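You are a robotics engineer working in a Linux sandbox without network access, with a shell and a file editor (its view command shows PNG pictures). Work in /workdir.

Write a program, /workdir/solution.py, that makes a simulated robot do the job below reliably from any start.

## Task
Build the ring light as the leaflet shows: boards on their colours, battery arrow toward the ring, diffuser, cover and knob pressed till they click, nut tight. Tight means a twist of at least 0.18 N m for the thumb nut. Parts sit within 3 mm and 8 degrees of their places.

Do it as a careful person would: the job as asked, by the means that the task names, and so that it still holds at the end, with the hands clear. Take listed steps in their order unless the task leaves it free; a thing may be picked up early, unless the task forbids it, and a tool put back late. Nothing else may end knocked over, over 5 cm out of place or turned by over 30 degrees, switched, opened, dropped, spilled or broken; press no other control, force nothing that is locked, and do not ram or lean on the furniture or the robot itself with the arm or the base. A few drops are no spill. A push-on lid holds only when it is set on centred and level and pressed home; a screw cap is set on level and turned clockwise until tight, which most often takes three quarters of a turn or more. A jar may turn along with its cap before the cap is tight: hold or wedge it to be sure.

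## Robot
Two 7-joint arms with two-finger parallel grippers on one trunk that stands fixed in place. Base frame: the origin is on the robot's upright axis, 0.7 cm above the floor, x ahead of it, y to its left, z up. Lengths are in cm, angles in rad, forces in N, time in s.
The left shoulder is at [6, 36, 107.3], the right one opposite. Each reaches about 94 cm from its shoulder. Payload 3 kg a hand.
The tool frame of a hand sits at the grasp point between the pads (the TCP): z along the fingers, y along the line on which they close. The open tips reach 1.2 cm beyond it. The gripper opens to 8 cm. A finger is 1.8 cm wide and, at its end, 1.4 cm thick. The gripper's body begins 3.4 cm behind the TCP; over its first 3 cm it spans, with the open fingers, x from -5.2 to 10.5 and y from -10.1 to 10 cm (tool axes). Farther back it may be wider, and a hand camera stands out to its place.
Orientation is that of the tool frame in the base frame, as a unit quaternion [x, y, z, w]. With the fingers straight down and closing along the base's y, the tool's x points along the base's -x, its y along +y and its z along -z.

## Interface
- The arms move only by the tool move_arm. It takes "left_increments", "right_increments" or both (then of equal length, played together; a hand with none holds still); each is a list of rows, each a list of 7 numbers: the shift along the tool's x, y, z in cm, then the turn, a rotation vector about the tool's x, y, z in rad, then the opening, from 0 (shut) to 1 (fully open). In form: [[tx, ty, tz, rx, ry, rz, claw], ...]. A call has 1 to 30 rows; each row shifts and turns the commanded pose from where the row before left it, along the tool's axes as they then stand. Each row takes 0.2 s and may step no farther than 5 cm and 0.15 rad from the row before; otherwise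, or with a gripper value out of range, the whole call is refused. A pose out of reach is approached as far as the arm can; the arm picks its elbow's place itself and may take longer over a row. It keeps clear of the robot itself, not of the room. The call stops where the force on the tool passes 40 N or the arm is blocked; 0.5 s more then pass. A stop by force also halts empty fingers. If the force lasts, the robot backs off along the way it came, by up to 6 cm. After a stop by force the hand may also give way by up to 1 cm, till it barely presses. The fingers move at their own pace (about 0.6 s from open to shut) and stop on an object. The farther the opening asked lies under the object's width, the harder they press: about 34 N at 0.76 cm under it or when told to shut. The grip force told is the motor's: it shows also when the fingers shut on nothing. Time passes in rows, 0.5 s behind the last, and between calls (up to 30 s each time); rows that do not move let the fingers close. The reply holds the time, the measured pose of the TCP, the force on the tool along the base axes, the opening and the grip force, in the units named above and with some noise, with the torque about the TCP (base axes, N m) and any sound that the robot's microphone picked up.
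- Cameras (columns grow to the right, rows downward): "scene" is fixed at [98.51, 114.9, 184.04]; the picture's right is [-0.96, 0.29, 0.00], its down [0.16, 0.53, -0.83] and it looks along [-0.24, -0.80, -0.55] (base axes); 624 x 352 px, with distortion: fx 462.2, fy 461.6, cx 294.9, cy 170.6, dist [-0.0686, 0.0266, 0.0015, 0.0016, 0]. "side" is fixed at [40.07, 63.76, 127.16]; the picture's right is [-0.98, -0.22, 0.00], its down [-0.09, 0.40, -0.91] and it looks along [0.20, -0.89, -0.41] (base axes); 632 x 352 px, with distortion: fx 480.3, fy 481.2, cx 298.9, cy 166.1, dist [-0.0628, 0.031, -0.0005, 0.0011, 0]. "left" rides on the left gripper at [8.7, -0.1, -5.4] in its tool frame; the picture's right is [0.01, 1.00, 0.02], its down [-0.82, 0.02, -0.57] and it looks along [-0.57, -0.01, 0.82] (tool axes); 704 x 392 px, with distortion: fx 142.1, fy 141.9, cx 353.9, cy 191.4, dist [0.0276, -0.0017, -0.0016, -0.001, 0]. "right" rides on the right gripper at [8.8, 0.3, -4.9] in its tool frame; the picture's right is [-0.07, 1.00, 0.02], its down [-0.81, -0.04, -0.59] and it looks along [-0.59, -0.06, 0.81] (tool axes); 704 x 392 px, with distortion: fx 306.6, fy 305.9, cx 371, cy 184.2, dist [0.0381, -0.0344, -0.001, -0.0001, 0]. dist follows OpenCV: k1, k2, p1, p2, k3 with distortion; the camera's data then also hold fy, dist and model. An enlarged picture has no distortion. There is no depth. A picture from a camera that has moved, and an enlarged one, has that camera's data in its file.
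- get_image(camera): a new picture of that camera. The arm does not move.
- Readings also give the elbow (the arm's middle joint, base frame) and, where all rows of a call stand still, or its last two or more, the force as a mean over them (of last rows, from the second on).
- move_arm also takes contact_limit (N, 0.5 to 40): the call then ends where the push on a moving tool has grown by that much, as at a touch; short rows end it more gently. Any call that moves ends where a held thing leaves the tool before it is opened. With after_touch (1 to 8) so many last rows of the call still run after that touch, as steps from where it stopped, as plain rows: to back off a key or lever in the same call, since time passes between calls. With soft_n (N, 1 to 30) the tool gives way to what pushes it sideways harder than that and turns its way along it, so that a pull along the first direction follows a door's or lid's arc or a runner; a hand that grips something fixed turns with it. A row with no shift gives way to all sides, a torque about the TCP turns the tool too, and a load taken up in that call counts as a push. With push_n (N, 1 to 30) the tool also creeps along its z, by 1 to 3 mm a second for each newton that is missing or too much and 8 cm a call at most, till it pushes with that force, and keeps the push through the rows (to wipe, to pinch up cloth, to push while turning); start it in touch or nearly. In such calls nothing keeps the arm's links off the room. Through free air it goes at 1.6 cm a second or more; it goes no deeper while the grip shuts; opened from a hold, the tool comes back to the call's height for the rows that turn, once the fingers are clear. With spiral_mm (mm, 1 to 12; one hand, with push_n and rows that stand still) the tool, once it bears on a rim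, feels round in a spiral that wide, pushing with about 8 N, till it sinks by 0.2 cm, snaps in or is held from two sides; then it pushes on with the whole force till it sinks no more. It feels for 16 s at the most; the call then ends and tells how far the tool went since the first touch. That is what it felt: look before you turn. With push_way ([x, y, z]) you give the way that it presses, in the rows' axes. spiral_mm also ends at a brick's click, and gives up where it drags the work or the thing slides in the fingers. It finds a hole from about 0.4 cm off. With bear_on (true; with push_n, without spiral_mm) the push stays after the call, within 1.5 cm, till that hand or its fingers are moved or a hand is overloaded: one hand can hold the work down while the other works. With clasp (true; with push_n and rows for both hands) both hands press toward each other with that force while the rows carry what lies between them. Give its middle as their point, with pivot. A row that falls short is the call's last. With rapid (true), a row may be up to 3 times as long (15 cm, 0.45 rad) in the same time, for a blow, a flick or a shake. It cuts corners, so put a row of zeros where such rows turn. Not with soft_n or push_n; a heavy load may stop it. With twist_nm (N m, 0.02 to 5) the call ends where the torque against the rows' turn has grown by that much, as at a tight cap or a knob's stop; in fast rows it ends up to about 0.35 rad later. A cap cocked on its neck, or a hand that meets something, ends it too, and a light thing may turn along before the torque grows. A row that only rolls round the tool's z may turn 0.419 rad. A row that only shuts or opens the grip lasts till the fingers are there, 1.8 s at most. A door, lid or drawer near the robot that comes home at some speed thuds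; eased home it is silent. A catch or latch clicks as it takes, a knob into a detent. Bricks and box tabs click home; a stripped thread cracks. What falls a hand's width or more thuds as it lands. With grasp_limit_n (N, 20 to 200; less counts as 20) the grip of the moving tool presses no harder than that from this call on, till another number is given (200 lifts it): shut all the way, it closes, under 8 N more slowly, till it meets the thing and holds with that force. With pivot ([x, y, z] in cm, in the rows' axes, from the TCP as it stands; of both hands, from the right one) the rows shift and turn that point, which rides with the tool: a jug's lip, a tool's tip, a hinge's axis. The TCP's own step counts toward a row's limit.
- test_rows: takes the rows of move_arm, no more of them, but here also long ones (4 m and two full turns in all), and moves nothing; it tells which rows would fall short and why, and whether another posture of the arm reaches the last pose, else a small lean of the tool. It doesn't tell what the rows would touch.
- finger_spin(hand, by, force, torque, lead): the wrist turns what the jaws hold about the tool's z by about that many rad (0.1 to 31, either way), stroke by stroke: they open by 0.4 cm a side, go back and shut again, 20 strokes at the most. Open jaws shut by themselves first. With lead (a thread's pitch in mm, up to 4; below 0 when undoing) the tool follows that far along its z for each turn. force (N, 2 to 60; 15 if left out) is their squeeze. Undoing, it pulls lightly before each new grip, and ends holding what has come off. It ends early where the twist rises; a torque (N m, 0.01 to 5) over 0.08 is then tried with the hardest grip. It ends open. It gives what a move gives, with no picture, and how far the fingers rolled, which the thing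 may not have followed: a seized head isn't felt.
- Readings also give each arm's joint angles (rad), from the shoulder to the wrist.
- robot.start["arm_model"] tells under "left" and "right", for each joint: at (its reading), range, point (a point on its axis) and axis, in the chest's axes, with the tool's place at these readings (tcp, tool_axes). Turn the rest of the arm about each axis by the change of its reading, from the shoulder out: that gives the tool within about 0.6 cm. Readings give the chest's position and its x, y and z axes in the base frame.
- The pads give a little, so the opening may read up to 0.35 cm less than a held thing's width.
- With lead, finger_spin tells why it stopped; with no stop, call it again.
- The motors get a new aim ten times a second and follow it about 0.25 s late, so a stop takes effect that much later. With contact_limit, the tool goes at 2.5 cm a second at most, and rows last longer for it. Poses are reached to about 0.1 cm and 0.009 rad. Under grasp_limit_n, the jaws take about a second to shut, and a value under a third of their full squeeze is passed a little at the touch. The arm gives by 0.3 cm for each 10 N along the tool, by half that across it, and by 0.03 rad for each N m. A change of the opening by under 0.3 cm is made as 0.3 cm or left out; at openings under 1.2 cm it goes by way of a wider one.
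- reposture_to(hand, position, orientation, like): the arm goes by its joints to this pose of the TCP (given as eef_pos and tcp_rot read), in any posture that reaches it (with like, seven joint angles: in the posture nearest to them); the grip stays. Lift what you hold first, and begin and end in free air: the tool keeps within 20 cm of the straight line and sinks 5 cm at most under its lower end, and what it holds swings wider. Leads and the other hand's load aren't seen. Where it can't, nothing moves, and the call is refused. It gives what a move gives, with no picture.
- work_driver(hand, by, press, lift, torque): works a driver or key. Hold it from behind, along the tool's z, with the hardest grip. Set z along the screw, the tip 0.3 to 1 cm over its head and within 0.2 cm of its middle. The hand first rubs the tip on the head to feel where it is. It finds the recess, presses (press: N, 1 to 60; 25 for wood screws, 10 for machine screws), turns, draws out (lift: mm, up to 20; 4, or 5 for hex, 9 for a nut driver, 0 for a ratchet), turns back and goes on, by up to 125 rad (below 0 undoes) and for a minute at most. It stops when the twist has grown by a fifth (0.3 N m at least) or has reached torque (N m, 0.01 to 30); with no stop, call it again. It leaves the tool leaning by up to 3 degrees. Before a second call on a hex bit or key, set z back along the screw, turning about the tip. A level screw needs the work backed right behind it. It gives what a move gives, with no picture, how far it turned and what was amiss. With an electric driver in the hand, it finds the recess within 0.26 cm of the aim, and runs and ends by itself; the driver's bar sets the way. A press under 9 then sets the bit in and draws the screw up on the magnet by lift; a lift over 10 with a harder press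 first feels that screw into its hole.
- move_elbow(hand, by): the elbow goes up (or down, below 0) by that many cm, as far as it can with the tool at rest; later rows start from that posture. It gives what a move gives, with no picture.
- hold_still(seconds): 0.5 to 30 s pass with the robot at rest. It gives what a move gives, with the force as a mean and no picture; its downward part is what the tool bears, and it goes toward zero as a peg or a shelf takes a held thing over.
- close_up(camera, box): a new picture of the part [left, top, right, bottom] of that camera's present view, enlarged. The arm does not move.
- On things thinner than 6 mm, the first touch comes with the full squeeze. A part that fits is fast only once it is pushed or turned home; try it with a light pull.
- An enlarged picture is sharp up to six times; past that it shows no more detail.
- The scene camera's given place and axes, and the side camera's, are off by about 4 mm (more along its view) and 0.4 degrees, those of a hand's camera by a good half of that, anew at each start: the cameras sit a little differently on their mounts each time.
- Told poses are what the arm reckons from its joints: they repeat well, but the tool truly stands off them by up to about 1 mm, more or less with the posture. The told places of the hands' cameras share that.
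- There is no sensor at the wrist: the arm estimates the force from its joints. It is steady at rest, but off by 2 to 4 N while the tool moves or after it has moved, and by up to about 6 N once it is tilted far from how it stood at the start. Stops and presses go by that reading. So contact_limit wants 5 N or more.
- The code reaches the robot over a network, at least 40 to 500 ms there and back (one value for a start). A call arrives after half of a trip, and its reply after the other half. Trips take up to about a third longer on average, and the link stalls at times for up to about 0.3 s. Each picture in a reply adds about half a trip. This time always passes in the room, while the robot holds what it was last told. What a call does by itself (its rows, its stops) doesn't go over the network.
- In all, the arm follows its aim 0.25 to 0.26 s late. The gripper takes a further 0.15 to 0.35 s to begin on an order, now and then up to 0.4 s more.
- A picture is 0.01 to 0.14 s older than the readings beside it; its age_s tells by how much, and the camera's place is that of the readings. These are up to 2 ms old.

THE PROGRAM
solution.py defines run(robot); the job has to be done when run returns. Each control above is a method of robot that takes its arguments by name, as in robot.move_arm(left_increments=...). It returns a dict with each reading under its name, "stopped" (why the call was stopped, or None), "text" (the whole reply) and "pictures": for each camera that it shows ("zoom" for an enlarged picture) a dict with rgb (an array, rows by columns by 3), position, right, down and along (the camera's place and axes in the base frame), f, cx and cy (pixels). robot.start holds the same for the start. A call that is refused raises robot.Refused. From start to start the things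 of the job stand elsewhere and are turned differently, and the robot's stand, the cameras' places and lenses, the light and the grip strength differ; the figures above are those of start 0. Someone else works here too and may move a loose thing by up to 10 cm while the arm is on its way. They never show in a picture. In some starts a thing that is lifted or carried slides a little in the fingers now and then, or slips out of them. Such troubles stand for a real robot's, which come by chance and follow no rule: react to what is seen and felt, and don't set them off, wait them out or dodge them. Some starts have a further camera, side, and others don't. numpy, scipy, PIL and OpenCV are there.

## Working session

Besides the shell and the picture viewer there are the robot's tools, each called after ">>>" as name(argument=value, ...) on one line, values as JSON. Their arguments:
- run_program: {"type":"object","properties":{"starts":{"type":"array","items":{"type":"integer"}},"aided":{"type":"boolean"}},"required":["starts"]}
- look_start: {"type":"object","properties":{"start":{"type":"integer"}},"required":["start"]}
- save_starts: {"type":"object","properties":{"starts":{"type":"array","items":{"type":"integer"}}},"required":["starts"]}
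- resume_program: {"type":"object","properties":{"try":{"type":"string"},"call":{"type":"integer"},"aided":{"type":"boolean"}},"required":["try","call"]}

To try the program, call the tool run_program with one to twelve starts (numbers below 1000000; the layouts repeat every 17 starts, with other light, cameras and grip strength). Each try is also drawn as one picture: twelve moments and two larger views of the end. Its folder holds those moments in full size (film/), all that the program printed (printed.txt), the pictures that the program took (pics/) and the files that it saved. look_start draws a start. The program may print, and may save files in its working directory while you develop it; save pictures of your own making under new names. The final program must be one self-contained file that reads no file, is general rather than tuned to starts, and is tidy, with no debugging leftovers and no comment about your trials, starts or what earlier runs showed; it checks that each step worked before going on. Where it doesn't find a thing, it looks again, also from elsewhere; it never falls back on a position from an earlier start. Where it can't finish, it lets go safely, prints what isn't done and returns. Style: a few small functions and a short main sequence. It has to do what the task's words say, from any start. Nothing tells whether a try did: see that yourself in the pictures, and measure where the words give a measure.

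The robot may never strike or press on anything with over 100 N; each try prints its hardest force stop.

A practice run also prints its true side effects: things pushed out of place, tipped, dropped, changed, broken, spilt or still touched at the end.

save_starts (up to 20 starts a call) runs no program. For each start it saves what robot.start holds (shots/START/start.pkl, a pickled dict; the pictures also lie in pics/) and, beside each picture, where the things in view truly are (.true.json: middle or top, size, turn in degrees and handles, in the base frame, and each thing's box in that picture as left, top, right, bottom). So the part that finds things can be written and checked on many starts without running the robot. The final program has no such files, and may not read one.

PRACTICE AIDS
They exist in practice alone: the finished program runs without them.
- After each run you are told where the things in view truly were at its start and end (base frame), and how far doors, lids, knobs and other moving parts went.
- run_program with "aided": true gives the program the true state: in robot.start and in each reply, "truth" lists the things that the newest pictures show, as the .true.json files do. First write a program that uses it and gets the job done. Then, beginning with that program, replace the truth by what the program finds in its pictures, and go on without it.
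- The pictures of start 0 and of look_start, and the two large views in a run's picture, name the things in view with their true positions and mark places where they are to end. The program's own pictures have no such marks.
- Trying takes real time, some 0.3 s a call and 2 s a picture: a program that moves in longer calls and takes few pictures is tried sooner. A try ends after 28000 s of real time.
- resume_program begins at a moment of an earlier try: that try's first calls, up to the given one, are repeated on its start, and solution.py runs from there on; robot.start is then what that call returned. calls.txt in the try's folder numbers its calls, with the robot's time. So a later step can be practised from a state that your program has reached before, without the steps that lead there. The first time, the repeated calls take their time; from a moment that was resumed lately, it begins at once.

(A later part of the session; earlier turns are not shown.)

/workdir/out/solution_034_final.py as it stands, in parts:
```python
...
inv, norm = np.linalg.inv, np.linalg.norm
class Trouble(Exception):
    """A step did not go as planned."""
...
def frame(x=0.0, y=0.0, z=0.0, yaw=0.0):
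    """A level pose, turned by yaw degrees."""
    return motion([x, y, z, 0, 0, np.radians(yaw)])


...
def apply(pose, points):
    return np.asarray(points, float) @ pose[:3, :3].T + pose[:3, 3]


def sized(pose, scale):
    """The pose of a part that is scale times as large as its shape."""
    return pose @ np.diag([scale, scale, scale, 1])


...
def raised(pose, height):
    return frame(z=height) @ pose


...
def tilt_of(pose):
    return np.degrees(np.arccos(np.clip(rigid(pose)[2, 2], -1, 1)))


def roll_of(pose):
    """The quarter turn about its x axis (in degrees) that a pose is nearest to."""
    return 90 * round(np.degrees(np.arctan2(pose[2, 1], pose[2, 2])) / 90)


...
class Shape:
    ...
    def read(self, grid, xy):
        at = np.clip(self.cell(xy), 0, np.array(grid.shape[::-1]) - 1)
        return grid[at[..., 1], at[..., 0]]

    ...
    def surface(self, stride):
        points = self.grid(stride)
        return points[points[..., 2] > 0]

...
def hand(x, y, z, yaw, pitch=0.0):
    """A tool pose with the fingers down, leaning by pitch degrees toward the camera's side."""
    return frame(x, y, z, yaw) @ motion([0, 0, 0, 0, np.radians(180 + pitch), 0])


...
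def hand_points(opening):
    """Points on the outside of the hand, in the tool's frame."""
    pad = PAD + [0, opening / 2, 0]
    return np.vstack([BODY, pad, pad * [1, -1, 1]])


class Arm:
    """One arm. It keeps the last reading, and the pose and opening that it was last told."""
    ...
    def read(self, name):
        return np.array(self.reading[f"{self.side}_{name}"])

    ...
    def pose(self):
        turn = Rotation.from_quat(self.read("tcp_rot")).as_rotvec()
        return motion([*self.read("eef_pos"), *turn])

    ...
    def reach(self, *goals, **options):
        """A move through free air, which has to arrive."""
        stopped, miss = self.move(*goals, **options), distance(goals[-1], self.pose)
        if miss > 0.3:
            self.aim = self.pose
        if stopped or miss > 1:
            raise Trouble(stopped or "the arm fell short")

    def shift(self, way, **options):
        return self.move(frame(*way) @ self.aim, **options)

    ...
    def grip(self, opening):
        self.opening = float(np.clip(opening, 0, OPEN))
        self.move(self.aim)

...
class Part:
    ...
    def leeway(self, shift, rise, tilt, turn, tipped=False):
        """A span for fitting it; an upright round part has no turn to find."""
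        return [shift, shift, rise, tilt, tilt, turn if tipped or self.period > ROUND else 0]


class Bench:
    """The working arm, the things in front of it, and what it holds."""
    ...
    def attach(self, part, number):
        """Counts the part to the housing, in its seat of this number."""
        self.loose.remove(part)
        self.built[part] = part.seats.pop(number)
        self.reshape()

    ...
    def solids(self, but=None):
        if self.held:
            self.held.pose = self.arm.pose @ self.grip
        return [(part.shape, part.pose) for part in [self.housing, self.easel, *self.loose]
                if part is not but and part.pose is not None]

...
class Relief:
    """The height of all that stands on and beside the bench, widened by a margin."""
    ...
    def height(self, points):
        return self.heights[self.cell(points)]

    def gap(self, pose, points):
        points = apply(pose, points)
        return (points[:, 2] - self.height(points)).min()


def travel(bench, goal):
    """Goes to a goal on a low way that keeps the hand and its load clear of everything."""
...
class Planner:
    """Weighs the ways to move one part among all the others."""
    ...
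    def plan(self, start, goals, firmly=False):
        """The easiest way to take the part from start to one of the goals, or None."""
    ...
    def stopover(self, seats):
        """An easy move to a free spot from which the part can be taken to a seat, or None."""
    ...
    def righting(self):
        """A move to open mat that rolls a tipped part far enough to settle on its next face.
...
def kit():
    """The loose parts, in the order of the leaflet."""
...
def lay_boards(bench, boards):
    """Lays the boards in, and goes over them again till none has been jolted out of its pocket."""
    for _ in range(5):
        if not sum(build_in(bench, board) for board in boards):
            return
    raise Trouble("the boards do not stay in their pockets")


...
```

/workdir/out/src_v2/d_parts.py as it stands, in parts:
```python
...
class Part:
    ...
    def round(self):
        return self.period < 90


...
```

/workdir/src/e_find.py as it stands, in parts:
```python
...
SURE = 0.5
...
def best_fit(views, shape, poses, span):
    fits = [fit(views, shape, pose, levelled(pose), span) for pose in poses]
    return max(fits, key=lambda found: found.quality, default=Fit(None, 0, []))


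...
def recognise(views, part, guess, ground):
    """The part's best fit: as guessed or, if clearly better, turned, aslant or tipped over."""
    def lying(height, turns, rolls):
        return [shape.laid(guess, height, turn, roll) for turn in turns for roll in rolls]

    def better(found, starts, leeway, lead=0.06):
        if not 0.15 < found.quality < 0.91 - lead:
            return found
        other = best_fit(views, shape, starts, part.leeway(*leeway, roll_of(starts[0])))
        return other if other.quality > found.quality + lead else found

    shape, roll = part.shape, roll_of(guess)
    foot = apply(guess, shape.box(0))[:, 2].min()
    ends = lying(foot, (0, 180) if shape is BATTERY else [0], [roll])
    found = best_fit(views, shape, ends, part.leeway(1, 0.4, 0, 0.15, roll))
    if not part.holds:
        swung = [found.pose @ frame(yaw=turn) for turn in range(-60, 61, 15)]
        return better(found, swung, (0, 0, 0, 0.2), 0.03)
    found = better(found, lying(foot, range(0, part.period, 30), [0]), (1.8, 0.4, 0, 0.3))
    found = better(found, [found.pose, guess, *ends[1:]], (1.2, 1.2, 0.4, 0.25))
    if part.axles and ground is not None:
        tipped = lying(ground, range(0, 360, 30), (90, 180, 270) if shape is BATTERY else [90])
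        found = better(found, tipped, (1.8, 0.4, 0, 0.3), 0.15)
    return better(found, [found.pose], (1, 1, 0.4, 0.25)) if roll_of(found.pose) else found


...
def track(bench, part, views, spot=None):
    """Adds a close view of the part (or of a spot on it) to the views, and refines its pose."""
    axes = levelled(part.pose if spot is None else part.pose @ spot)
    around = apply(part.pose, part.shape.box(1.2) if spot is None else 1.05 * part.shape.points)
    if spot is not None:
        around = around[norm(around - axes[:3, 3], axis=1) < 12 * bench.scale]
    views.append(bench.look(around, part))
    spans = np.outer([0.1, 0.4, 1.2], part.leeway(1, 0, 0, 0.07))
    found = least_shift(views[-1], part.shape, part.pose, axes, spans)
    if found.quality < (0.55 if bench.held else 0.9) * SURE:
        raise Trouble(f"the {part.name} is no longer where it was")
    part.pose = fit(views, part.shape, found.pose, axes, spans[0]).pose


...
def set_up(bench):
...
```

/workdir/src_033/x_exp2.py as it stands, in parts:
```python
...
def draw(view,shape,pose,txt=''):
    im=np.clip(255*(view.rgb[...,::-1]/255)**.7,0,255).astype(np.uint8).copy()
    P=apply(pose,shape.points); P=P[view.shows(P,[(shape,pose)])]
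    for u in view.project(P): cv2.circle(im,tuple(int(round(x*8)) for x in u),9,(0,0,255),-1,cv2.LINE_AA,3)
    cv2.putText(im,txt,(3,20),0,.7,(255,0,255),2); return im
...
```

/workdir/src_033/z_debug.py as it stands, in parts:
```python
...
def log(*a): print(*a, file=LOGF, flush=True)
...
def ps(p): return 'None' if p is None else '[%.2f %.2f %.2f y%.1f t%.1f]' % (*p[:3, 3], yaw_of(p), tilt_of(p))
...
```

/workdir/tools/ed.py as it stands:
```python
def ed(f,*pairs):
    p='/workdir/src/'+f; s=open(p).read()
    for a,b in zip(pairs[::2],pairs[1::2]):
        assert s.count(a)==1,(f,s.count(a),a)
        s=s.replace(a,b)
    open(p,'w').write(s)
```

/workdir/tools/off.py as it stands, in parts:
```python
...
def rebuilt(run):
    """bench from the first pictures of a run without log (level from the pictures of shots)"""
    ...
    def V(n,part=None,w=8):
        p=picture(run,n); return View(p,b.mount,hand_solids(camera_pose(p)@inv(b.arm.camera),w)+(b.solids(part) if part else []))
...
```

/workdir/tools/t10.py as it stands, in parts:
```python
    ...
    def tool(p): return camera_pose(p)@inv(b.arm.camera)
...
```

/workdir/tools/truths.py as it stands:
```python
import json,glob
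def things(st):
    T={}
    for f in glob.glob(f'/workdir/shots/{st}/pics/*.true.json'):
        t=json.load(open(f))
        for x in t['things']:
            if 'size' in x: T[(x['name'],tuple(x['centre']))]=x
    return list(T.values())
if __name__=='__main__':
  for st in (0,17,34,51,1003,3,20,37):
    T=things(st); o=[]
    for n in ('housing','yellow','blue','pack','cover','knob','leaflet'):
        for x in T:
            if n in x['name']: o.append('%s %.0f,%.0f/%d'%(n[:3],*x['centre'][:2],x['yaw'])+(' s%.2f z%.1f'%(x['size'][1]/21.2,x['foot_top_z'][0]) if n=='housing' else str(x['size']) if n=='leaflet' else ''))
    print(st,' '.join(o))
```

View /tmp/m.png

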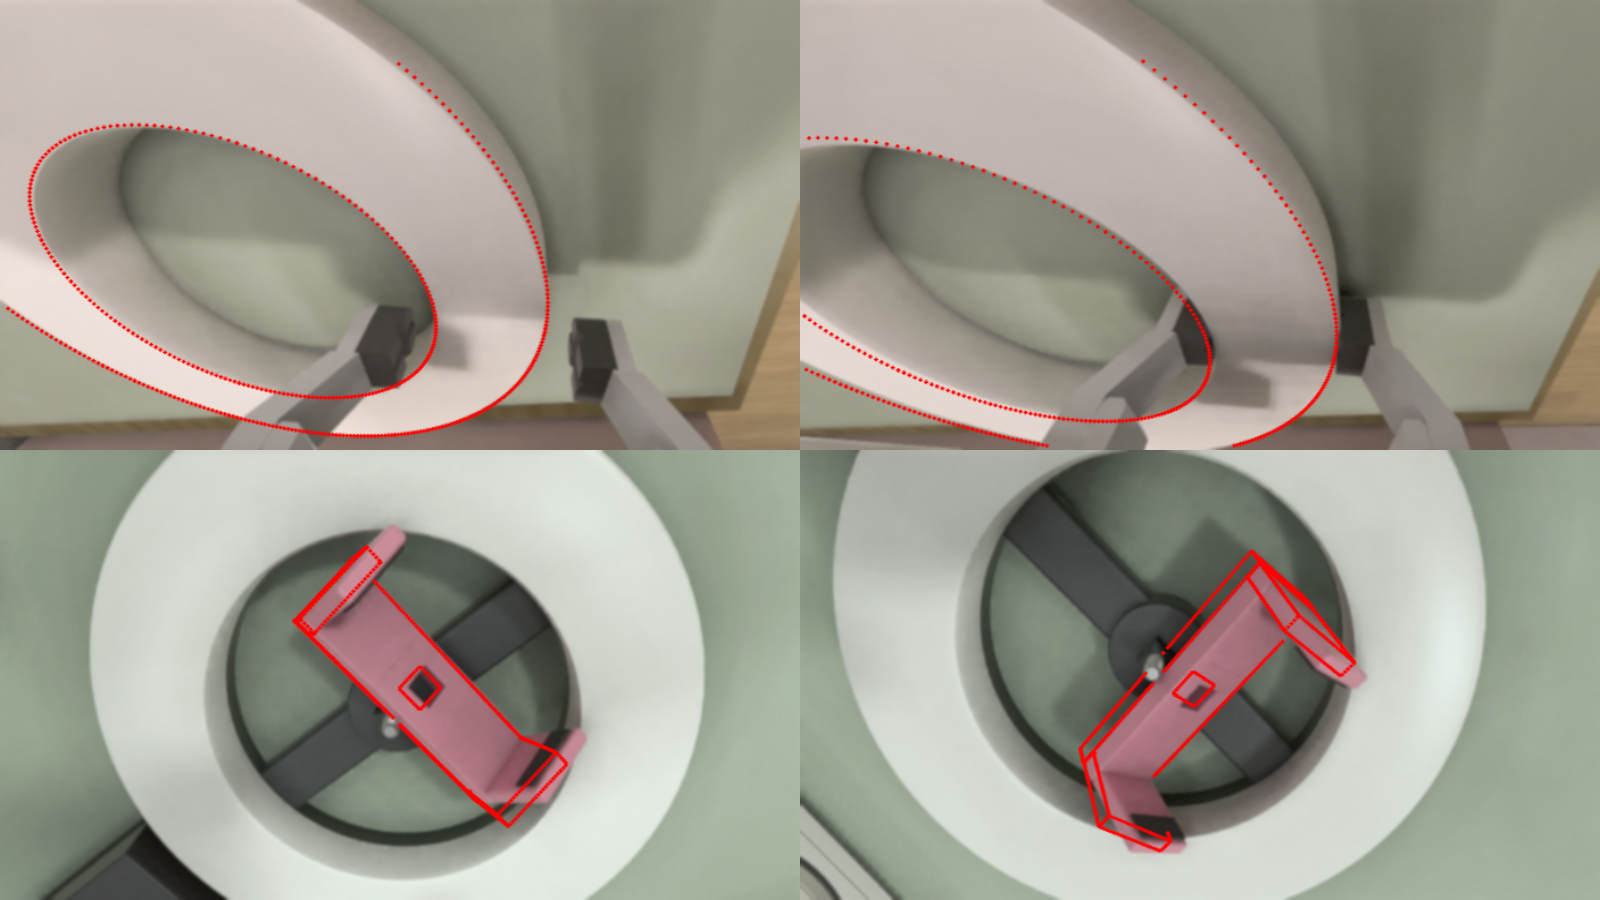

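```bash
cd /workdir && cat > tools/tq.py <<'E'
import glob,re,collections,sys
import numpy as np
Q=collections.defaultdict(list)
for f in sorted(sum((glob.glob('/workdir/runs/%s_*/log.txt'%r) for r in sys.argv[1:]),[])):
    part=stage=None; T=[];C=[];k=0
    for l in open(f):
        if l.startswith('=='): part=l.split(' call')[0][3:].split()[-1]
        if l.startswith(('  pick ','  set_in','  set_down')): stage=l.split()[0];k=0
        if 'TROUBLE' in l: T=[];C=[]
        m=re.match(r'      fit \d+ (track|check_grip) v\d dof\d q(\S+)',l)
        if len(C)==4: Q[part,'grip'].append(max(C)); C=[]
        if m and m[1]=='track':
            T.append(float(m[2]))
            if len(T)==4: Q[part,stage+str(min(k,2))].append(max(T[:3])); T=[]; k+=1
        elif m: C.append(float(m[2]))
for k,v in sorted(Q.items()): print(*k,len(v),np.sort(v)[:4],np.median(v).round(2))
E
python3 tools/tq.py 024 026 033
```

```text
battery grip 63 [0.9  0.91 0.91 0.92] 0.94
battery pick0 33 [0.52 0.59 0.62 0.63] 0.84
battery pick1 33 [0.87 0.87 0.88 0.88] 0.92
battery pick2 26 [0.84 0.86 0.88 0.88] 0.92
battery set_in0 31 [0.81 0.82 0.84 0.84] 0.91
battery set_in1 21 [0.77 0.77 0.81 0.83] 0.91
board grip 289 [0.57 0.59 0.6  0.61] 0.87
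board pick0 149 [0.58 0.61 0.63 0.65] 0.98
board pick1 148 [0.67 0.76 0.8  0.82] 0.93
board pick2 111 [0.63 0.7  0.72 0.72] 0.88
board set_in0 129 [0.46 0.5  0.53 0.55] 0.71
board set_in1 104 [0.43 0.47 0.47 0.47] 0.66
cover grip 124 [0.78 0.8  0.81 0.82] 0.92
cover pick0 59 [0.73 0.77 0.79 0.86] 0.98
cover pick1 58 [0.58 0.62 0.65 0.68] 0.96
cover pick2 47 [0.74 0.76 0.76 0.77] 0.92
cover set_in0 31 [0.83 0.84 0.85 0.85] 0.91
cover set_in1 22 [0.83 0.85 0.85 0.86] 0.9
cradle grip 65 [0.72 0.72 0.72 0.72] 0.81
cradle pick0 32 [0.86 0.86 0.86 0.87] 0.92
cradle pick1 31 [0.85 0.87 0.88 0.88] 0.9
cradle pick2 24 [0.74 0.76 0.8  0.8 ] 0.87
cradle set_in0 31 [0.57 0.62 0.64 0.66] 0.85
cradle set_in1 26 [0.6  0.65 0.72 0.73] 0.83
diffuser grip 72 [0.79 0.8  0.83 0.84] 0.91
diffuser pick0 32 [0.58 0.67 0.81 0.82] 0.96
diffuser pick1 32 [0.61 0.62 0.67 0.68] 0.89
diffuser pick2 22 [0.53 0.63 0.65 0.72] 0.82
diffuser set_in0 32 [0.49 0.52 0.53 0.54] 0.62
diffuser set_in1 27 [0.51 0.51 0.53 0.54] 0.6
knob grip 98 [0.83 0.84 0.86 0.87] 0.94
knob pick0 33 [0.66 0.73 0.73 0.74] 0.85
knob pick1 32 [0.63 0.74 0.76 0.78] 0.88
knob pick2 21 [0.76 0.81 0.84 0.85] 0.9
knob set_in0 31 [0.5  0.68 0.77 0.77] 0.88
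knob set_in1 28 [0.48 0.66 0.66 0.75] 0.83
knob set_in2 1 [0.48] 0.48
nut grip 69 [0.88 0.89 0.89 0.89] 0.92
nut pick0 63 [0.79 0.82 0.84 0.85] 0.94
nut pick1 63 [0.67 0.69 0.72 0.72] 0.92
nut pick2 43 [0.58 0.62 0.63 0.64] 0.9
nut set_in0 31 [0.55 0.67 0.75 0.76] 0.9
nut set_in1 28 [0.55 0.65 0.73 0.74] 0.81
```

```bash
cd /workdir && PYTHONPATH=tools python3 - <<'E'
from ed import ed
ed('e_find.py','''    if found.quality < (0.55 if bench.held else 0.9) * SURE:
''','''    if found.quality < 1.3 * SURE and not bench.held:  # from so near, a slightly wrong height shows
        found = best_fit(views[-1:], part.shape, [found.pose], part.leeway(0.5, 0.3, 0, 0.03))
    if found.quality < (0.55 if bench.held else 0.9) * SURE:
''','''    return better(found, [found.pose], (1, 1, 0.4, 0.25)) if roll_of(found.pose) else found
''','''    for _ in range(2 if tilt_of(found.pose) > 8 else 0):
        found = better(found, [found.pose], (1, 1, 0.4, 0.25))
    return found
''')
E
cat > /tmp/t21.py <<'E'
exec(open('/workdir/tools/off.py').read())
run='034_start1113'; b,V=rebuilt(run)
for q in list(b.loose[:7]): b.attach(q,0)
b.housing.pose=sized(frame(72.9,-15.1,b.level,-73),b.scale)
p=b.loose[0]; views=[V(970,p),V(972,p)]
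for z in (0,1.1,2.2):
    f=recognise(views,p,sized(frame(71.9,-12.8,b.level+z,22),b.scale),b.level); pts=apply(f.pose,p.shape.points); print(z,f.quality,ps(f.pose),np.mean(Relief(b,0,p).height(pts)>pts[:,2]+.4))
p.pose=f.pose; pl=Planner(b,p); seats=[b.housing.pose@s for s in p.seats]
for x in (pl.plan(p.pose,seats,True),pl.stopover(seats) if not roll_of(p.pose) else pl.righting()):
    print(x and (x.cost,x.grasp.width,x.grasp.tool.round(2),ps(x.goal)))
cv2.imwrite('/tmp/m.png',np.hstack([cv2.resize(draw(v,p.shape,f.pose),(600,340)) for v in views]))
E
python3 /tmp/t21.py
cat > src/x_exp7.py <<'E'

_set_in, _build_in, DROPPED = set_in, build_in, set()
def truth_of(bench, p):
    return [(t['centre'], t['yaw'], t.get('tilt')) for t in bench.arm.robot.get_image(camera='scene').get('truth', []) if {'battery': 'pack'}.get(p.name, p.name.split()[0]) in t['name']]
def set_in(bench, p, seat):
    if p in DROPPED: return _set_in(bench, p, seat)
    DROPPED.add(p); arm = bench.arm; rng = np.random.default_rng(int(arm.reading['time']*10))
    goal = raised(bench.housing.pose @ seat @ inv(bench.grip), p.entry + 1.8); back = (arm.pose - goal)[:2, 3]
    goal = frame(*back / norm(back) * rng.uniform(0.5, min(9, norm(back)))) @ goal
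    top = p.shape.surface(16); cloud = np.vstack([hand_points(arm.width+1), apply(bench.grip, top * [1, 1, 0])])
    goal = raised(goal, 2 - Relief(bench, 1.0, p).gap(goal, cloud))
    travel(bench, goal); arm.grip(arm.width + 1); bench.solids(); arm.shift([0, 0, 2]); arm.grip(0); log('DROP', p.name, truth_of(bench, p))
    raise Trouble('dropped on purpose')
def build_in(bench, p):
    if getattr(p, 'lost', 0): return False
    try: return _build_in(bench, p)
    except Trouble as e:
        log('LOST', p.name, truth_of(bench, p)); print('LOST', p.name); p.lost = 1; return False
def _run(robot):
    bench, idle = Bench(robot, kit()), Arm(robot, "left")
    idle.reach(hand(*idle.shoulder + [32, 2, 3], 0)); set_up(bench); parts = list(bench.loose)
    lay_boards(bench, parts[:4])
    for p in parts[4:]: build_in(bench, p)
STANDS = (0, -18)
import builtins
def print(*a):
    if 'on purpose' not in str(a): builtins.print(*[str(x)[:70] for x in a])
E
```

```text
0 0.8563947359615437 [72.35 -14.03 77.89 y22.0 t41.9] 0.0
1.1 0.855878805294378 [72.35 -14.03 77.89 y22.0 t41.9] 0.0
2.2 0.8559521504150321 [72.35 -14.03 77.89 y22.0 t41.9] 0.0
None
(np.float64(8.875723523853674), np.float64(0.7933904366910989), array([[-0.  , -1.  ,  0.  , -3.9 ],
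       [-0.95,  0.  ,  0.31, -0.15],
       [-0.31,  0.  , -0.95,  3.66],
       [ 0.  ,  0.  ,  0.  ,  1.  ]]), '[62.50 -5.00 76.10 y22.0 t0.0]')
```

View /tmp/m.png

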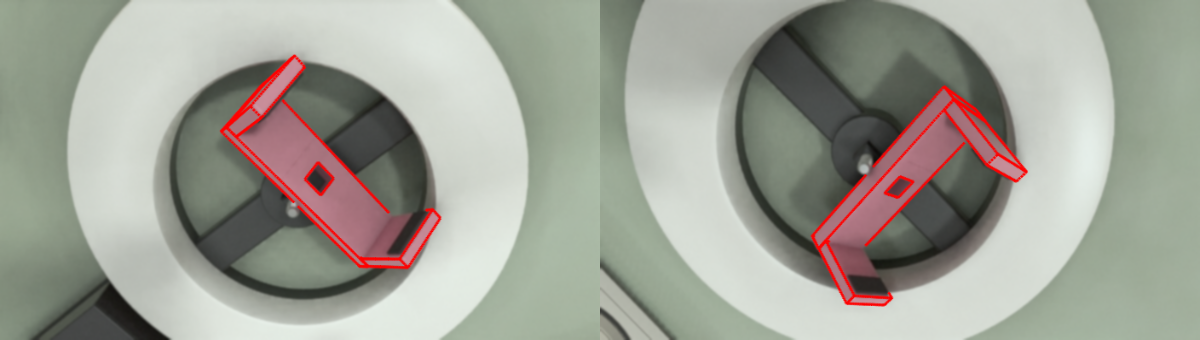

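```bash
cd /workdir && cat src/[a-h]_*.py src/z_debug.py src/x_exp7.py > solution.py && python3 -m py_compile solution.py
```

```text
(no output)
```

>>> run_program(starts=[1109,1113,326], aided=true)

```text
start 1109: the program crashed; ended at 3 s after 1 calls; force stops 0; side effects: none; picture: runs/035_start1109/film.png
truly, at the start (base frame, cm): ring light housing middle [72.1, -26.2, 76.3], turned -85.0 degrees; yellow light board middle [65.6, -56.7, 75.6], turned 118.0 degrees; blue light board middle [58.3, -56.8, 75.6], turned -37.0 degrees; yellow light board middle [72.9, -57.0, 75.6], turned 92.0 degrees; blue light board middle [82.1, -57.3, 75.6], turned 79.0 degrees; battery pack middle [60.4, -42.8, 75.8], turned -153.0 degrees; phone cradle middle [60.1, -10.1, 76.7], turned 179.0 degrees; battery cover middle [81.9, -39.6, 76.0], turned 69.0 degrees; diffuser ring middle [74.1, 4.7, 75.8], turned -10.0 degrees; thumb nut middle [59.8, -32.6, 75.5], turned 180.0 degrees; dimmer knob middle [82.0, -47.2, 75.5], turned -103.0 degrees; pair of orange shorts middle [72.6, 40.2, 93.7], its own corners (two of the hem, then the upper outer ends) [[68.5, 41.4, 90.5], [68.4, 29.5, 90.5], [79.1, 28.0, 90.8], [82.4, 42.0, 90.6]], the middle of its top edge [74.4, 32.4, 90.5], 18% lying open
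truly, at the end (base frame, cm): ring light housing middle [72.1, -26.2, 76.3], turned -85.0 degrees; yellow light board middle [65.6, -56.7, 75.6], turned 118.0 degrees; blue light board middle [58.3, -56.8, 75.6], turned -37.0 degrees; yellow light board middle [72.9, -57.0, 75.6], turned 92.0 degrees; blue light board middle [82.1, -57.3, 75.6], turned 79.0 degrees; battery pack middle [60.4, -42.8, 75.8], turned -153.0 degrees; phone cradle middle [60.1, -10.1, 76.7], turned 179.0 degrees; battery cover middle [81.9, -39.6, 76.0], turned 69.0 degrees; diffuser ring middle [74.1, 4.7, 75.8], turned -10.0 degrees; thumb nut middle [59.8, -32.6, 75.5], turned 180.0 degrees; dimmer knob middle [82.0, -47.2, 75.5], turned -103.0 degrees; pair of orange shorts middle [72.6, 40.2, 93.7], its own corners (two of the hem, then the upper outer ends) [[68.5, 41.4, 90.5], [68.4, 29.5, 90.5], [79.1, 28.0, 90.8], [82.4, 42.0, 90.6]], the middle of its top edge [74.4, 32.4, 90.5], 18% lying open
Traceback (most recent call last):
  File "solution.py", line 1620, in run
    try: _run(Spy(robot))
         ~~~~^^^^^^^^^^^^
  File "solution.py", line 1643, in _run
    idle.reach(hand(*idle.shoulder + [32, 2, 3], 0)); set_up(bench); parts = list(bench.loose)
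                                                      ~~~~~~^^^^^^^
  File "solution.py", line 1102, in set_up
    views = survey(bench, stand)
  File "solution.py", line 1550, in g
    if before: log(before(*a, **k))
               ~~~^^^^^^^^^^^^^^^^^
  File "solution.py", line 1523, in log
    def log(*a): print(*a, file=LOGF, flush=True)
                 ~~~~~^^^^^^^^^^^^^^^^^^^^^^^^^^^
TypeError: print() got an unexpected keyword argument 'file'

During handling of the above exception, another exception occurred:

Traceback (most recent call last):
  File "solution.py", line 1621, in run
    except Exception: log(traceback.format_exc()); print(traceback.format_exc()[-400:])
                      ~~~^^^^^^^^^^^^^^^^^^^^^^^^
  File "solution.py", line 1523, in log
    def log(*a): print(*a, file=LOGF, flush=True)
                 ~~~~~^^^^^^^^^^^^^^^^^^^^^^^^^^^
TypeError: print() got an unexpected keyword argument 'file'

start 1113: the program crashed; ended at 3 s after 1 calls; force stops 0; side effects: none; picture: runs/035_start1113/film.png
truly, at the start (base frame, cm): ring light housing middle [74.7, -20.7, 77.6], turned -73.0 degrees; yellow light board middle [63.8, -53.3, 76.8], turned 120.0 degrees; blue light board middle [89.3, -50.1, 76.8], turned 111.0 degrees; yellow light board middle [78.9, -50.9, 76.8], turned 116.0 degrees; blue light board middle [72.9, -51.4, 76.8], turned -89.0 degrees; battery pack middle [64.7, -35.1, 77.0], turned 178.0 degrees; phone cradle middle [61.2, -4.8, 77.9], turned 118.0 degrees; battery cover middle [85.6, -33.4, 77.2], turned 92.0 degrees; diffuser ring middle [75.0, 7.3, 77.1], turned 57.0 degrees; thumb nut middle [63.3, -27.9, 76.8], turned 44.0 degrees; dimmer knob middle [85.6, -39.0, 76.8], turned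 58.0 degrees; pair of orange shorts middle [68.1, 45.4, 95.0], its own corners (two of the hem, then the upper outer ends) [[63.8, 46.2, 91.8], [64.8, 34.3, 91.9], [75.7, 33.9, 92.2], [77.6, 48.1, 92.0]], the middle of its top edge [70.6, 37.8, 91.9], 18% lying open; green backdrop board middle [82.9, -18.6, 75.6], turned -87.0 degrees
truly, at the end (base frame, cm): ring light housing middle [74.7, -20.7, 77.6], turned -73.0 degrees; yellow light board middle [63.8, -53.3, 76.8], turned 120.0 degrees; blue light board middle [89.3, -50.1, 76.8], turned 111.0 degrees; yellow light board middle [78.9, -50.9, 76.8], turned 116.0 degrees; blue light board middle [72.9, -51.4, 76.8], turned -89.0 degrees; battery pack middle [64.7, -35.1, 77.0], turned 178.0 degrees; phone cradle middle [61.2, -4.8, 77.9], turned 118.0 degrees; battery cover middle [85.6, -33.4, 77.2], turned 92.0 degrees; diffuser ring middle [75.0, 7.3, 77.1], turned 57.0 degrees; thumb nut middle [63.3, -27.9, 76.8], turned 44.0 degrees; dimmer knob middle [85.6, -39.0, 76.8], turned 58.0 degrees; pair of orange shorts middle [68.1, 45.4, 95.0], its own corners (two of the hem, then the upper outer ends) [[63.8, 46.2, 91.8], [64.8, 34.3, 91.9], [75.7, 33.9, 92.2], [77.6, 48.1, 92.0]], the middle of its top edge [70.6, 37.8, 91.9], 18% lying open
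Traceback (most recent call last):
  File "solution.py", line 1620, in run
    try: _run(Spy(robot))
         ~~~~^^^^^^^^^^^^
  File "solution.py", line 1643, in _run
    idle.reach(hand(*idle.shoulder + [32, 2, 3], 0)); set_up(bench); parts = list(bench.loose)
                                                      ~~~~~~^^^^^^^
  File "solution.py", line 1102, in set_up
    views = survey(bench, stand)
  File "solution.py", line 1550, in g
    if before: log(before(*a, **k))
               ~~~^^^^^^^^^^^^^^^^^
  File "solution.py", line 1523, in log
    def log(*a): print(*a, file=LOGF, flush=True)
                 ~~~~~^^^^^^^^^^^^^^^^^^^^^^^^^^^
TypeError: print() got an unexpected keyword argument 'file'

During handling of the above exception, another exception occurred:

Traceback (most recent call last):
  File "solution.py", line 1621, in run
    except Exception: log(traceback.format_exc()); print(traceback.format_exc()[-400:])
                      ~~~^^^^^^^^^^^^^^^^^^^^^^^^
  File "solution.py", line 1523, in log
    def log(*a): print(*a, file=LOGF, flush=True)
                 ~~~~~^^^^^^^^^^^^^^^^^^^^^^^^^^^
TypeError: print() got an unexpected keyword argument 'file'

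start 326: the program crashed; ended at 3 s after 1 calls; force stops 0; side effects: none; picture: runs/035_start326/film.png
truly, at the start (base frame, cm): ring light housing middle [71.3, -28.2, 76.2], turned -93.0 degrees; yellow light board middle [64.3, -57.2, 75.4], turned 92.0 degrees; blue light board middle [55.9, -54.7, 75.4], turned 107.0 degrees; yellow light board middle [82.5, -57.0, 75.4], turned -80.0 degrees; blue light board middle [71.4, -55.3, 75.4], turned 97.0 degrees; battery pack middle [57.2, -41.6, 75.6], turned 97.0 degrees; phone cradle middle [57.8, -8.6, 76.6], turned -149.0 degrees; battery cover middle [81.5, -38.7, 75.8], turned 87.0 degrees; diffuser ring middle [74.6, 4.1, 75.7], turned -64.0 degrees; thumb nut middle [55.9, -33.2, 75.3], turned -71.0 degrees; dimmer knob middle [82.7, -45.5, 75.3], turned -89.0 degrees; pair of orange shorts middle [71.7, 38.2, 93.4], its own corners (two of the hem, then the upper outer ends) [[67.6, 39.5, 90.2], [67.2, 27.6, 90.3], [78.0, 25.9, 90.6], [81.5, 39.8, 90.4]], the middle of its top edge [73.4, 30.4, 90.3], 18% lying open
truly, at the end (base frame, cm): ring light housing middle [71.3, -28.2, 76.2], turned -93.0 degrees; yellow light board middle [64.3, -57.2, 75.4], turned 92.0 degrees; blue light board middle [55.9, -54.7, 75.4], turned 107.0 degrees; yellow light board middle [82.5, -57.0, 75.4], turned -80.0 degrees; blue light board middle [71.4, -55.3, 75.4], turned 97.0 degrees; battery pack middle [57.2, -41.6, 75.6], turned 97.0 degrees; phone cradle middle [57.8, -8.6, 76.6], turned -149.0 degrees; battery cover middle [81.5, -38.7, 75.8], turned 87.0 degrees; diffuser ring middle [74.6, 4.1, 75.7], turned -64.0 degrees; thumb nut middle [55.9, -33.2, 75.3], turned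 -71.0 degrees; dimmer knob middle [82.7, -45.5, 75.3], turned -89.0 degrees; pair of orange shorts middle [71.7, 38.2, 93.4], its own corners (two of the hem, then the upper outer ends) [[67.6, 39.5, 90.2], [67.2, 27.6, 90.3], [78.0, 25.9, 90.6], [81.5, 39.8, 90.4]], the middle of its top edge [73.4, 30.4, 90.3], 18% lying open
Traceback (most recent call last):
  File "solution.py", line 1620, in run
    try: _run(Spy(robot))
         ~~~~^^^^^^^^^^^^
  File "solution.py", line 1643, in _run
    idle.reach(hand(*idle.shoulder + [32, 2, 3], 0)); set_up(bench); parts = list(bench.loose)
                                                      ~~~~~~^^^^^^^
  File "solution.py", line 1102, in set_up
    views = survey(bench, stand)
  File "solution.py", line 1550, in g
    if before: log(before(*a, **k))
               ~~~^^^^^^^^^^^^^^^^^
  File "solution.py", line 1523, in log
    def log(*a): print(*a, file=LOGF, flush=True)
                 ~~~~~^^^^^^^^^^^^^^^^^^^^^^^^^^^
TypeError: print() got an unexpected keyword argument 'file'

During handling of the above exception, another exception occurred:

Traceback (most recent call last):
  File "solution.py", line 1621, in run
    except Exception: log(traceback.format_exc()); print(traceback.format_exc()[-400:])
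                      ~~~^^^^^^^^^^^^^^^^^^^^^^^^
  File "solution.py", line 1523, in log
    def log(*a): print(*a, file=LOGF, flush=True)
                 ~~~~~^^^^^^^^^^^^^^^^^^^^^^^^^^^
TypeError: print() got an unexpected keyword argument 'file'
```

```bash
cd /workdir && python3 - <<'E'
s=open('src/x_exp7.py').read()
s=s[:s.index('def print')]+'''def print(*a, **k):
    if k: builtins.print(*a, **k)
    elif 'on purpose' not in str(a): builtins.print(*[str(x)[:70] for x in a])
'''
open('src/x_exp7.py','w').write(s)
E
cat src/[a-h]_*.py src/z_debug.py src/x_exp7.py > solution.py && python3 -m py_compile solution.py
```

```text
(no output)
```

>>> run_program(starts=[1109,1113,326], aided=true)

```text
start 1109: the program ran to its end; ended at 2363 s after 1514 calls; force stops 0; side effects: none; picture: runs/036_start1109/film.png
truly, at the start (base frame, cm): ring light housing middle [72.1, -26.2, 76.3], turned -85.0 degrees; yellow light board middle [65.6, -56.7, 75.6], turned 118.0 degrees; blue light board middle [58.3, -56.8, 75.6], turned -37.0 degrees; yellow light board middle [72.9, -57.0, 75.6], turned 92.0 degrees; blue light board middle [82.1, -57.3, 75.6], turned 79.0 degrees; battery pack middle [60.4, -42.8, 75.8], turned -153.0 degrees; phone cradle middle [60.1, -10.1, 76.7], turned 179.0 degrees; battery cover middle [81.9, -39.6, 76.0], turned 69.0 degrees; diffuser ring middle [74.1, 4.7, 75.8], turned -10.0 degrees; thumb nut middle [59.8, -32.6, 75.5], turned 180.0 degrees; dimmer knob middle [82.0, -47.2, 75.5], turned -103.0 degrees; pair of orange shorts middle [72.6, 40.2, 93.7], its own corners (two of the hem, then the upper outer ends) [[68.5, 41.4, 90.5], [68.4, 29.5, 90.5], [79.1, 28.0, 90.8], [82.4, 42.0,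 90.6]], the middle of its top edge [74.4, 32.4, 90.5], 18% lying open
truly, at the end (base frame, cm): ring light housing middle [72.9, -26.3, 76.3], turned -75.0 degrees; yellow light board middle [64.3, -22.3, 76.5], turned 105.0 degrees; blue light board middle [69.4, -13.4, 76.5], turned 16.0 degrees; yellow light board middle [78.2, -18.5, 76.5], turned -75.0 degrees; blue light board middle [73.2, -27.4, 76.5], turned -164.0 degrees; battery pack middle [75.3, -34.6, 76.7], turned -75.0 degrees; phone cradle middle [71.3, -20.4, 78.0], turned 105.0 degrees; battery cover middle [75.2, -34.6, 76.9], turned 105.0 degrees; diffuser ring middle [71.3, -20.4, 76.8], turned 6.0 degrees; thumb nut middle [71.3, -20.4, 77.6], turned -13.0 degrees; dimmer knob middle [76.8, -40.0, 76.9], turned -13.0 degrees; green backdrop board middle [81.4, -24.9, 74.3], turned -92.0 degrees; ring light leaflet middle [98.2, -25.6, 87.5], turned -92.0 degrees; pair of orange shorts middle [72.6, 40.2, 93.7], its own corners (two of the hem, then the upper outer ends) [[68.5, 41.4, 90.5], [68.4, 29.5, 90.5], [79.1, 28.0, 90.8], [82.4, 42.0, 90.6]], the middle of its top edge [74.4, 32.4, 90.5], 18% lying open; plywood slice middle [62.1, -48.1, 41.8], turned -92.0 degrees; grey backdrop board middle [84.7, -26.5, 41.3], turned -92.0 degrees
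truly, parts that move: top sink unit drawer slides from 0 (shut) to 475 (open) mm: 0 at the start, 0 to 0 on the way, 0 at the end
diffuser: stopped in row 6 (right hand): the held thing left the tool;
nut: the nut is no longer where it was

start 1113: the program ran to its end; ended at 3187 s after 1627 calls; force stops 0; side effects: none; picture: runs/036_start1113/film.png
truly, at the start (base frame, cm): ring light housing middle [74.7, -20.7, 77.6], turned -73.0 degrees; yellow light board middle [63.8, -53.3, 76.8], turned 120.0 degrees; blue light board middle [89.3, -50.1, 76.8], turned 111.0 degrees; yellow light board middle [78.9, -50.9, 76.8], turned 116.0 degrees; blue light board middle [72.9, -51.4, 76.8], turned -89.0 degrees; battery pack middle [64.7, -35.1, 77.0], turned 178.0 degrees; phone cradle middle [61.2, -4.8, 77.9], turned 118.0 degrees; battery cover middle [85.6, -33.4, 77.2], turned 92.0 degrees; diffuser ring middle [75.0, 7.3, 77.1], turned 57.0 degrees; thumb nut middle [63.3, -27.9, 76.8], turned 44.0 degrees; dimmer knob middle [85.6, -39.0, 76.8], turned 58.0 degrees; pair of orange shorts middle [68.1, 45.4, 95.0], its own corners (two of the hem, then the upper outer ends) [[63.8, 46.2, 91.8], [64.8, 34.3, 91.9], [75.7, 33.9, 92.2], [77.6, 48.1, 92.0]], the middle of its top edge [70.6, 37.8, 91.9], 18% lying open; green backdrop board middle [82.9, -18.6, 75.6], turned -87.0 degrees
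truly, at the end (base frame, cm): ring light housing middle [74.7, -20.7, 77.6], turned -71.0 degrees; yellow light board middle [79.4, -12.8, 77.8], turned -70.0 degrees; blue light board middle [70.4, -8.5, 77.8], turned 20.0 degrees; yellow light board middle [66.1, -17.6, 77.8], turned 110.0 degrees; blue light board middle [75.1, -21.8, 77.8], turned -160.0 degrees; battery pack middle [77.5, -28.6, 78.0], turned -71.0 degrees; phone cradle middle [72.8, -15.1, 79.2], turned 109.0 degrees; battery cover middle [72.8, -33.2, 77.2], turned 83.0 degrees; diffuser ring middle [72.8, -15.1, 78.0], turned 55.0 degrees; thumb nut middle [72.8, -15.1, 78.8], turned 171.0 degrees; dimmer knob middle [79.3, -33.8, 78.1], turned -138.0 degrees; green backdrop board middle [82.9, -18.6, 75.6], turned -87.0 degrees; ring light leaflet middle [98.7, -17.8, 89.0], turned -87.0 degrees; pair of orange shorts middle [68.1, 45.4, 95.0], its own corners (two of the hem, then the upper outer ends) [[63.8, 46.2, 91.8], [64.8, 34.3, 91.9], [75.7, 33.9, 92.2], [77.6, 48.1, 92.0]], the middle of its top edge [70.6, 37.8, 91.9], 18% lying open; neck piece middle [73.9, -31.3, 43.5], turned -87.0 degrees; plywood slice middle [82.5, -41.3, 43.2], turned -87.0 degrees
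cover: the cover is not to be seen
cover: the cover is not to be seen
cover: the cover is not to be seen
cover: the cover is not to be seen
LOST cover

start 326: the program ran to its end; ended at 3703 s after 1832 calls; force stops 1, the hardest at 40 N; side effects: none; picture: runs/036_start326/film.png
truly, at the start (base frame, cm): ring light housing middle [71.3, -28.2, 76.2], turned -93.0 degrees; yellow light board middle [64.3, -57.2, 75.4], turned 92.0 degrees; blue light board middle [55.9, -54.7, 75.4], turned 107.0 degrees; yellow light board middle [82.5, -57.0, 75.4], turned -80.0 degrees; blue light board middle [71.4, -55.3, 75.4], turned 97.0 degrees; battery pack middle [57.2, -41.6, 75.6], turned 97.0 degrees; phone cradle middle [57.8, -8.6, 76.6], turned -149.0 degrees; battery cover middle [81.5, -38.7, 75.8], turned 87.0 degrees; diffuser ring middle [74.6, 4.1, 75.7], turned -64.0 degrees; thumb nut middle [55.9, -33.2, 75.3], turned -71.0 degrees; dimmer knob middle [82.7, -45.5, 75.3], turned -89.0 degrees; pair of orange shorts middle [71.7, 38.2, 93.4], its own corners (two of the hem, then the upper outer ends) [[67.6, 39.5, 90.2], [67.2, 27.6, 90.3], [78.0, 25.9, 90.6], [81.5, 39.8, 90.4]], the middle of its top edge [73.4, 30.4, 90.3], 18% lying open
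truly, at the end (base frame, cm): ring light housing middle [71.3, -28.2, 76.2], turned -93.0 degrees; yellow light board middle [63.6, -21.0, 76.5], turned 87.0 degrees; blue light board middle [71.2, -29.5, 76.5], turned 177.0 degrees; yellow light board middle [79.8, -22.0, 76.5], turned -93.0 degrees; blue light board middle [72.0, -13.3, 76.5], turned -2.0 degrees; battery pack middle [70.9, -38.0, 76.7], turned -93.0 degrees; phone cradle middle [54.0, -23.3, 76.6], turned -149.0 degrees; battery cover middle [70.8, -37.9, 76.9], turned 87.0 degrees; diffuser ring middle [72.1, -17.1, 78.1], turned -66.0 degrees; thumb nut middle [52.9, -37.3, 75.3], turned -85.0 degrees; dimmer knob middle [75.9, -42.6, 75.3], turned -96.0 degrees; green backdrop board middle [79.2, -26.0, 74.0], turned -93.0 degrees; ring light leaflet middle [95.7, -26.9, 87.4], turned -93.0 degrees; pair of orange shorts middle [71.7, 38.2, 93.4], its own corners (two of the hem, then the upper outer ends) [[67.6, 39.5, 90.2], [67.2, 27.6, 90.3], [78.0, 25.9, 90.6], [81.5, 39.8, 90.4]], the middle of its top edge [73.4, 30.4, 90.3], 18% lying open
truly, parts that move: top sink unit drawer slides from 0 (shut) to 475 (open) mm: 0 at the start, 0 to 0 on the way, 0 at the end
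diffuser: the diffuser is not to be seen
diffuser: the diffuser is not to be seen
diffuser: the diffuser is not to be seen
diffuser: the diffuser is not to be seen
LOST diffuser
LOST cradle
LOST nut
knob: the knob has tipped over where it can't be gripped
knob: the knob has tipped over where it can't be gripped
knob: the knob has tipped over where it can't be gripped
knob: the knob has tipped over where it can't be gripped
LOST knob
```

```bash
cd /workdir && ls && cat tools/mk.sh && wc -l src/*.py
```

```text
__pycache__
out
pics
runs
shots
solution.py
src
src_026
src_033
start0
tools
#!/bin/bash
cd /workdir; if [ "$1" = final ]; then cat src/[a-h]_*.py > solution.py; else cat src/[a-h]_*.py src/z_debug.py > solution.py; fi; python3 -m py_compile solution.py && wc -l solution.py
  278 src/a_shapes.py
  248 src/b_view.py
  185 src/c_arm.py
  121 src/d_parts.py
  279 src/e_find.py
  112 src/f_plan.py
  194 src/g_work.py
   99 src/h_main.py
   22 src/x_exp1.py
  171 src/x_exp2.py
   12 src/x_exp3.py
   13 src/x_exp4.py
    7 src/x_exp5.py
   26 src/x_exp6.py
   28 src/x_exp7.py
   13 src/x_shim.py
  106 src/z_debug.py
 1914 total
```

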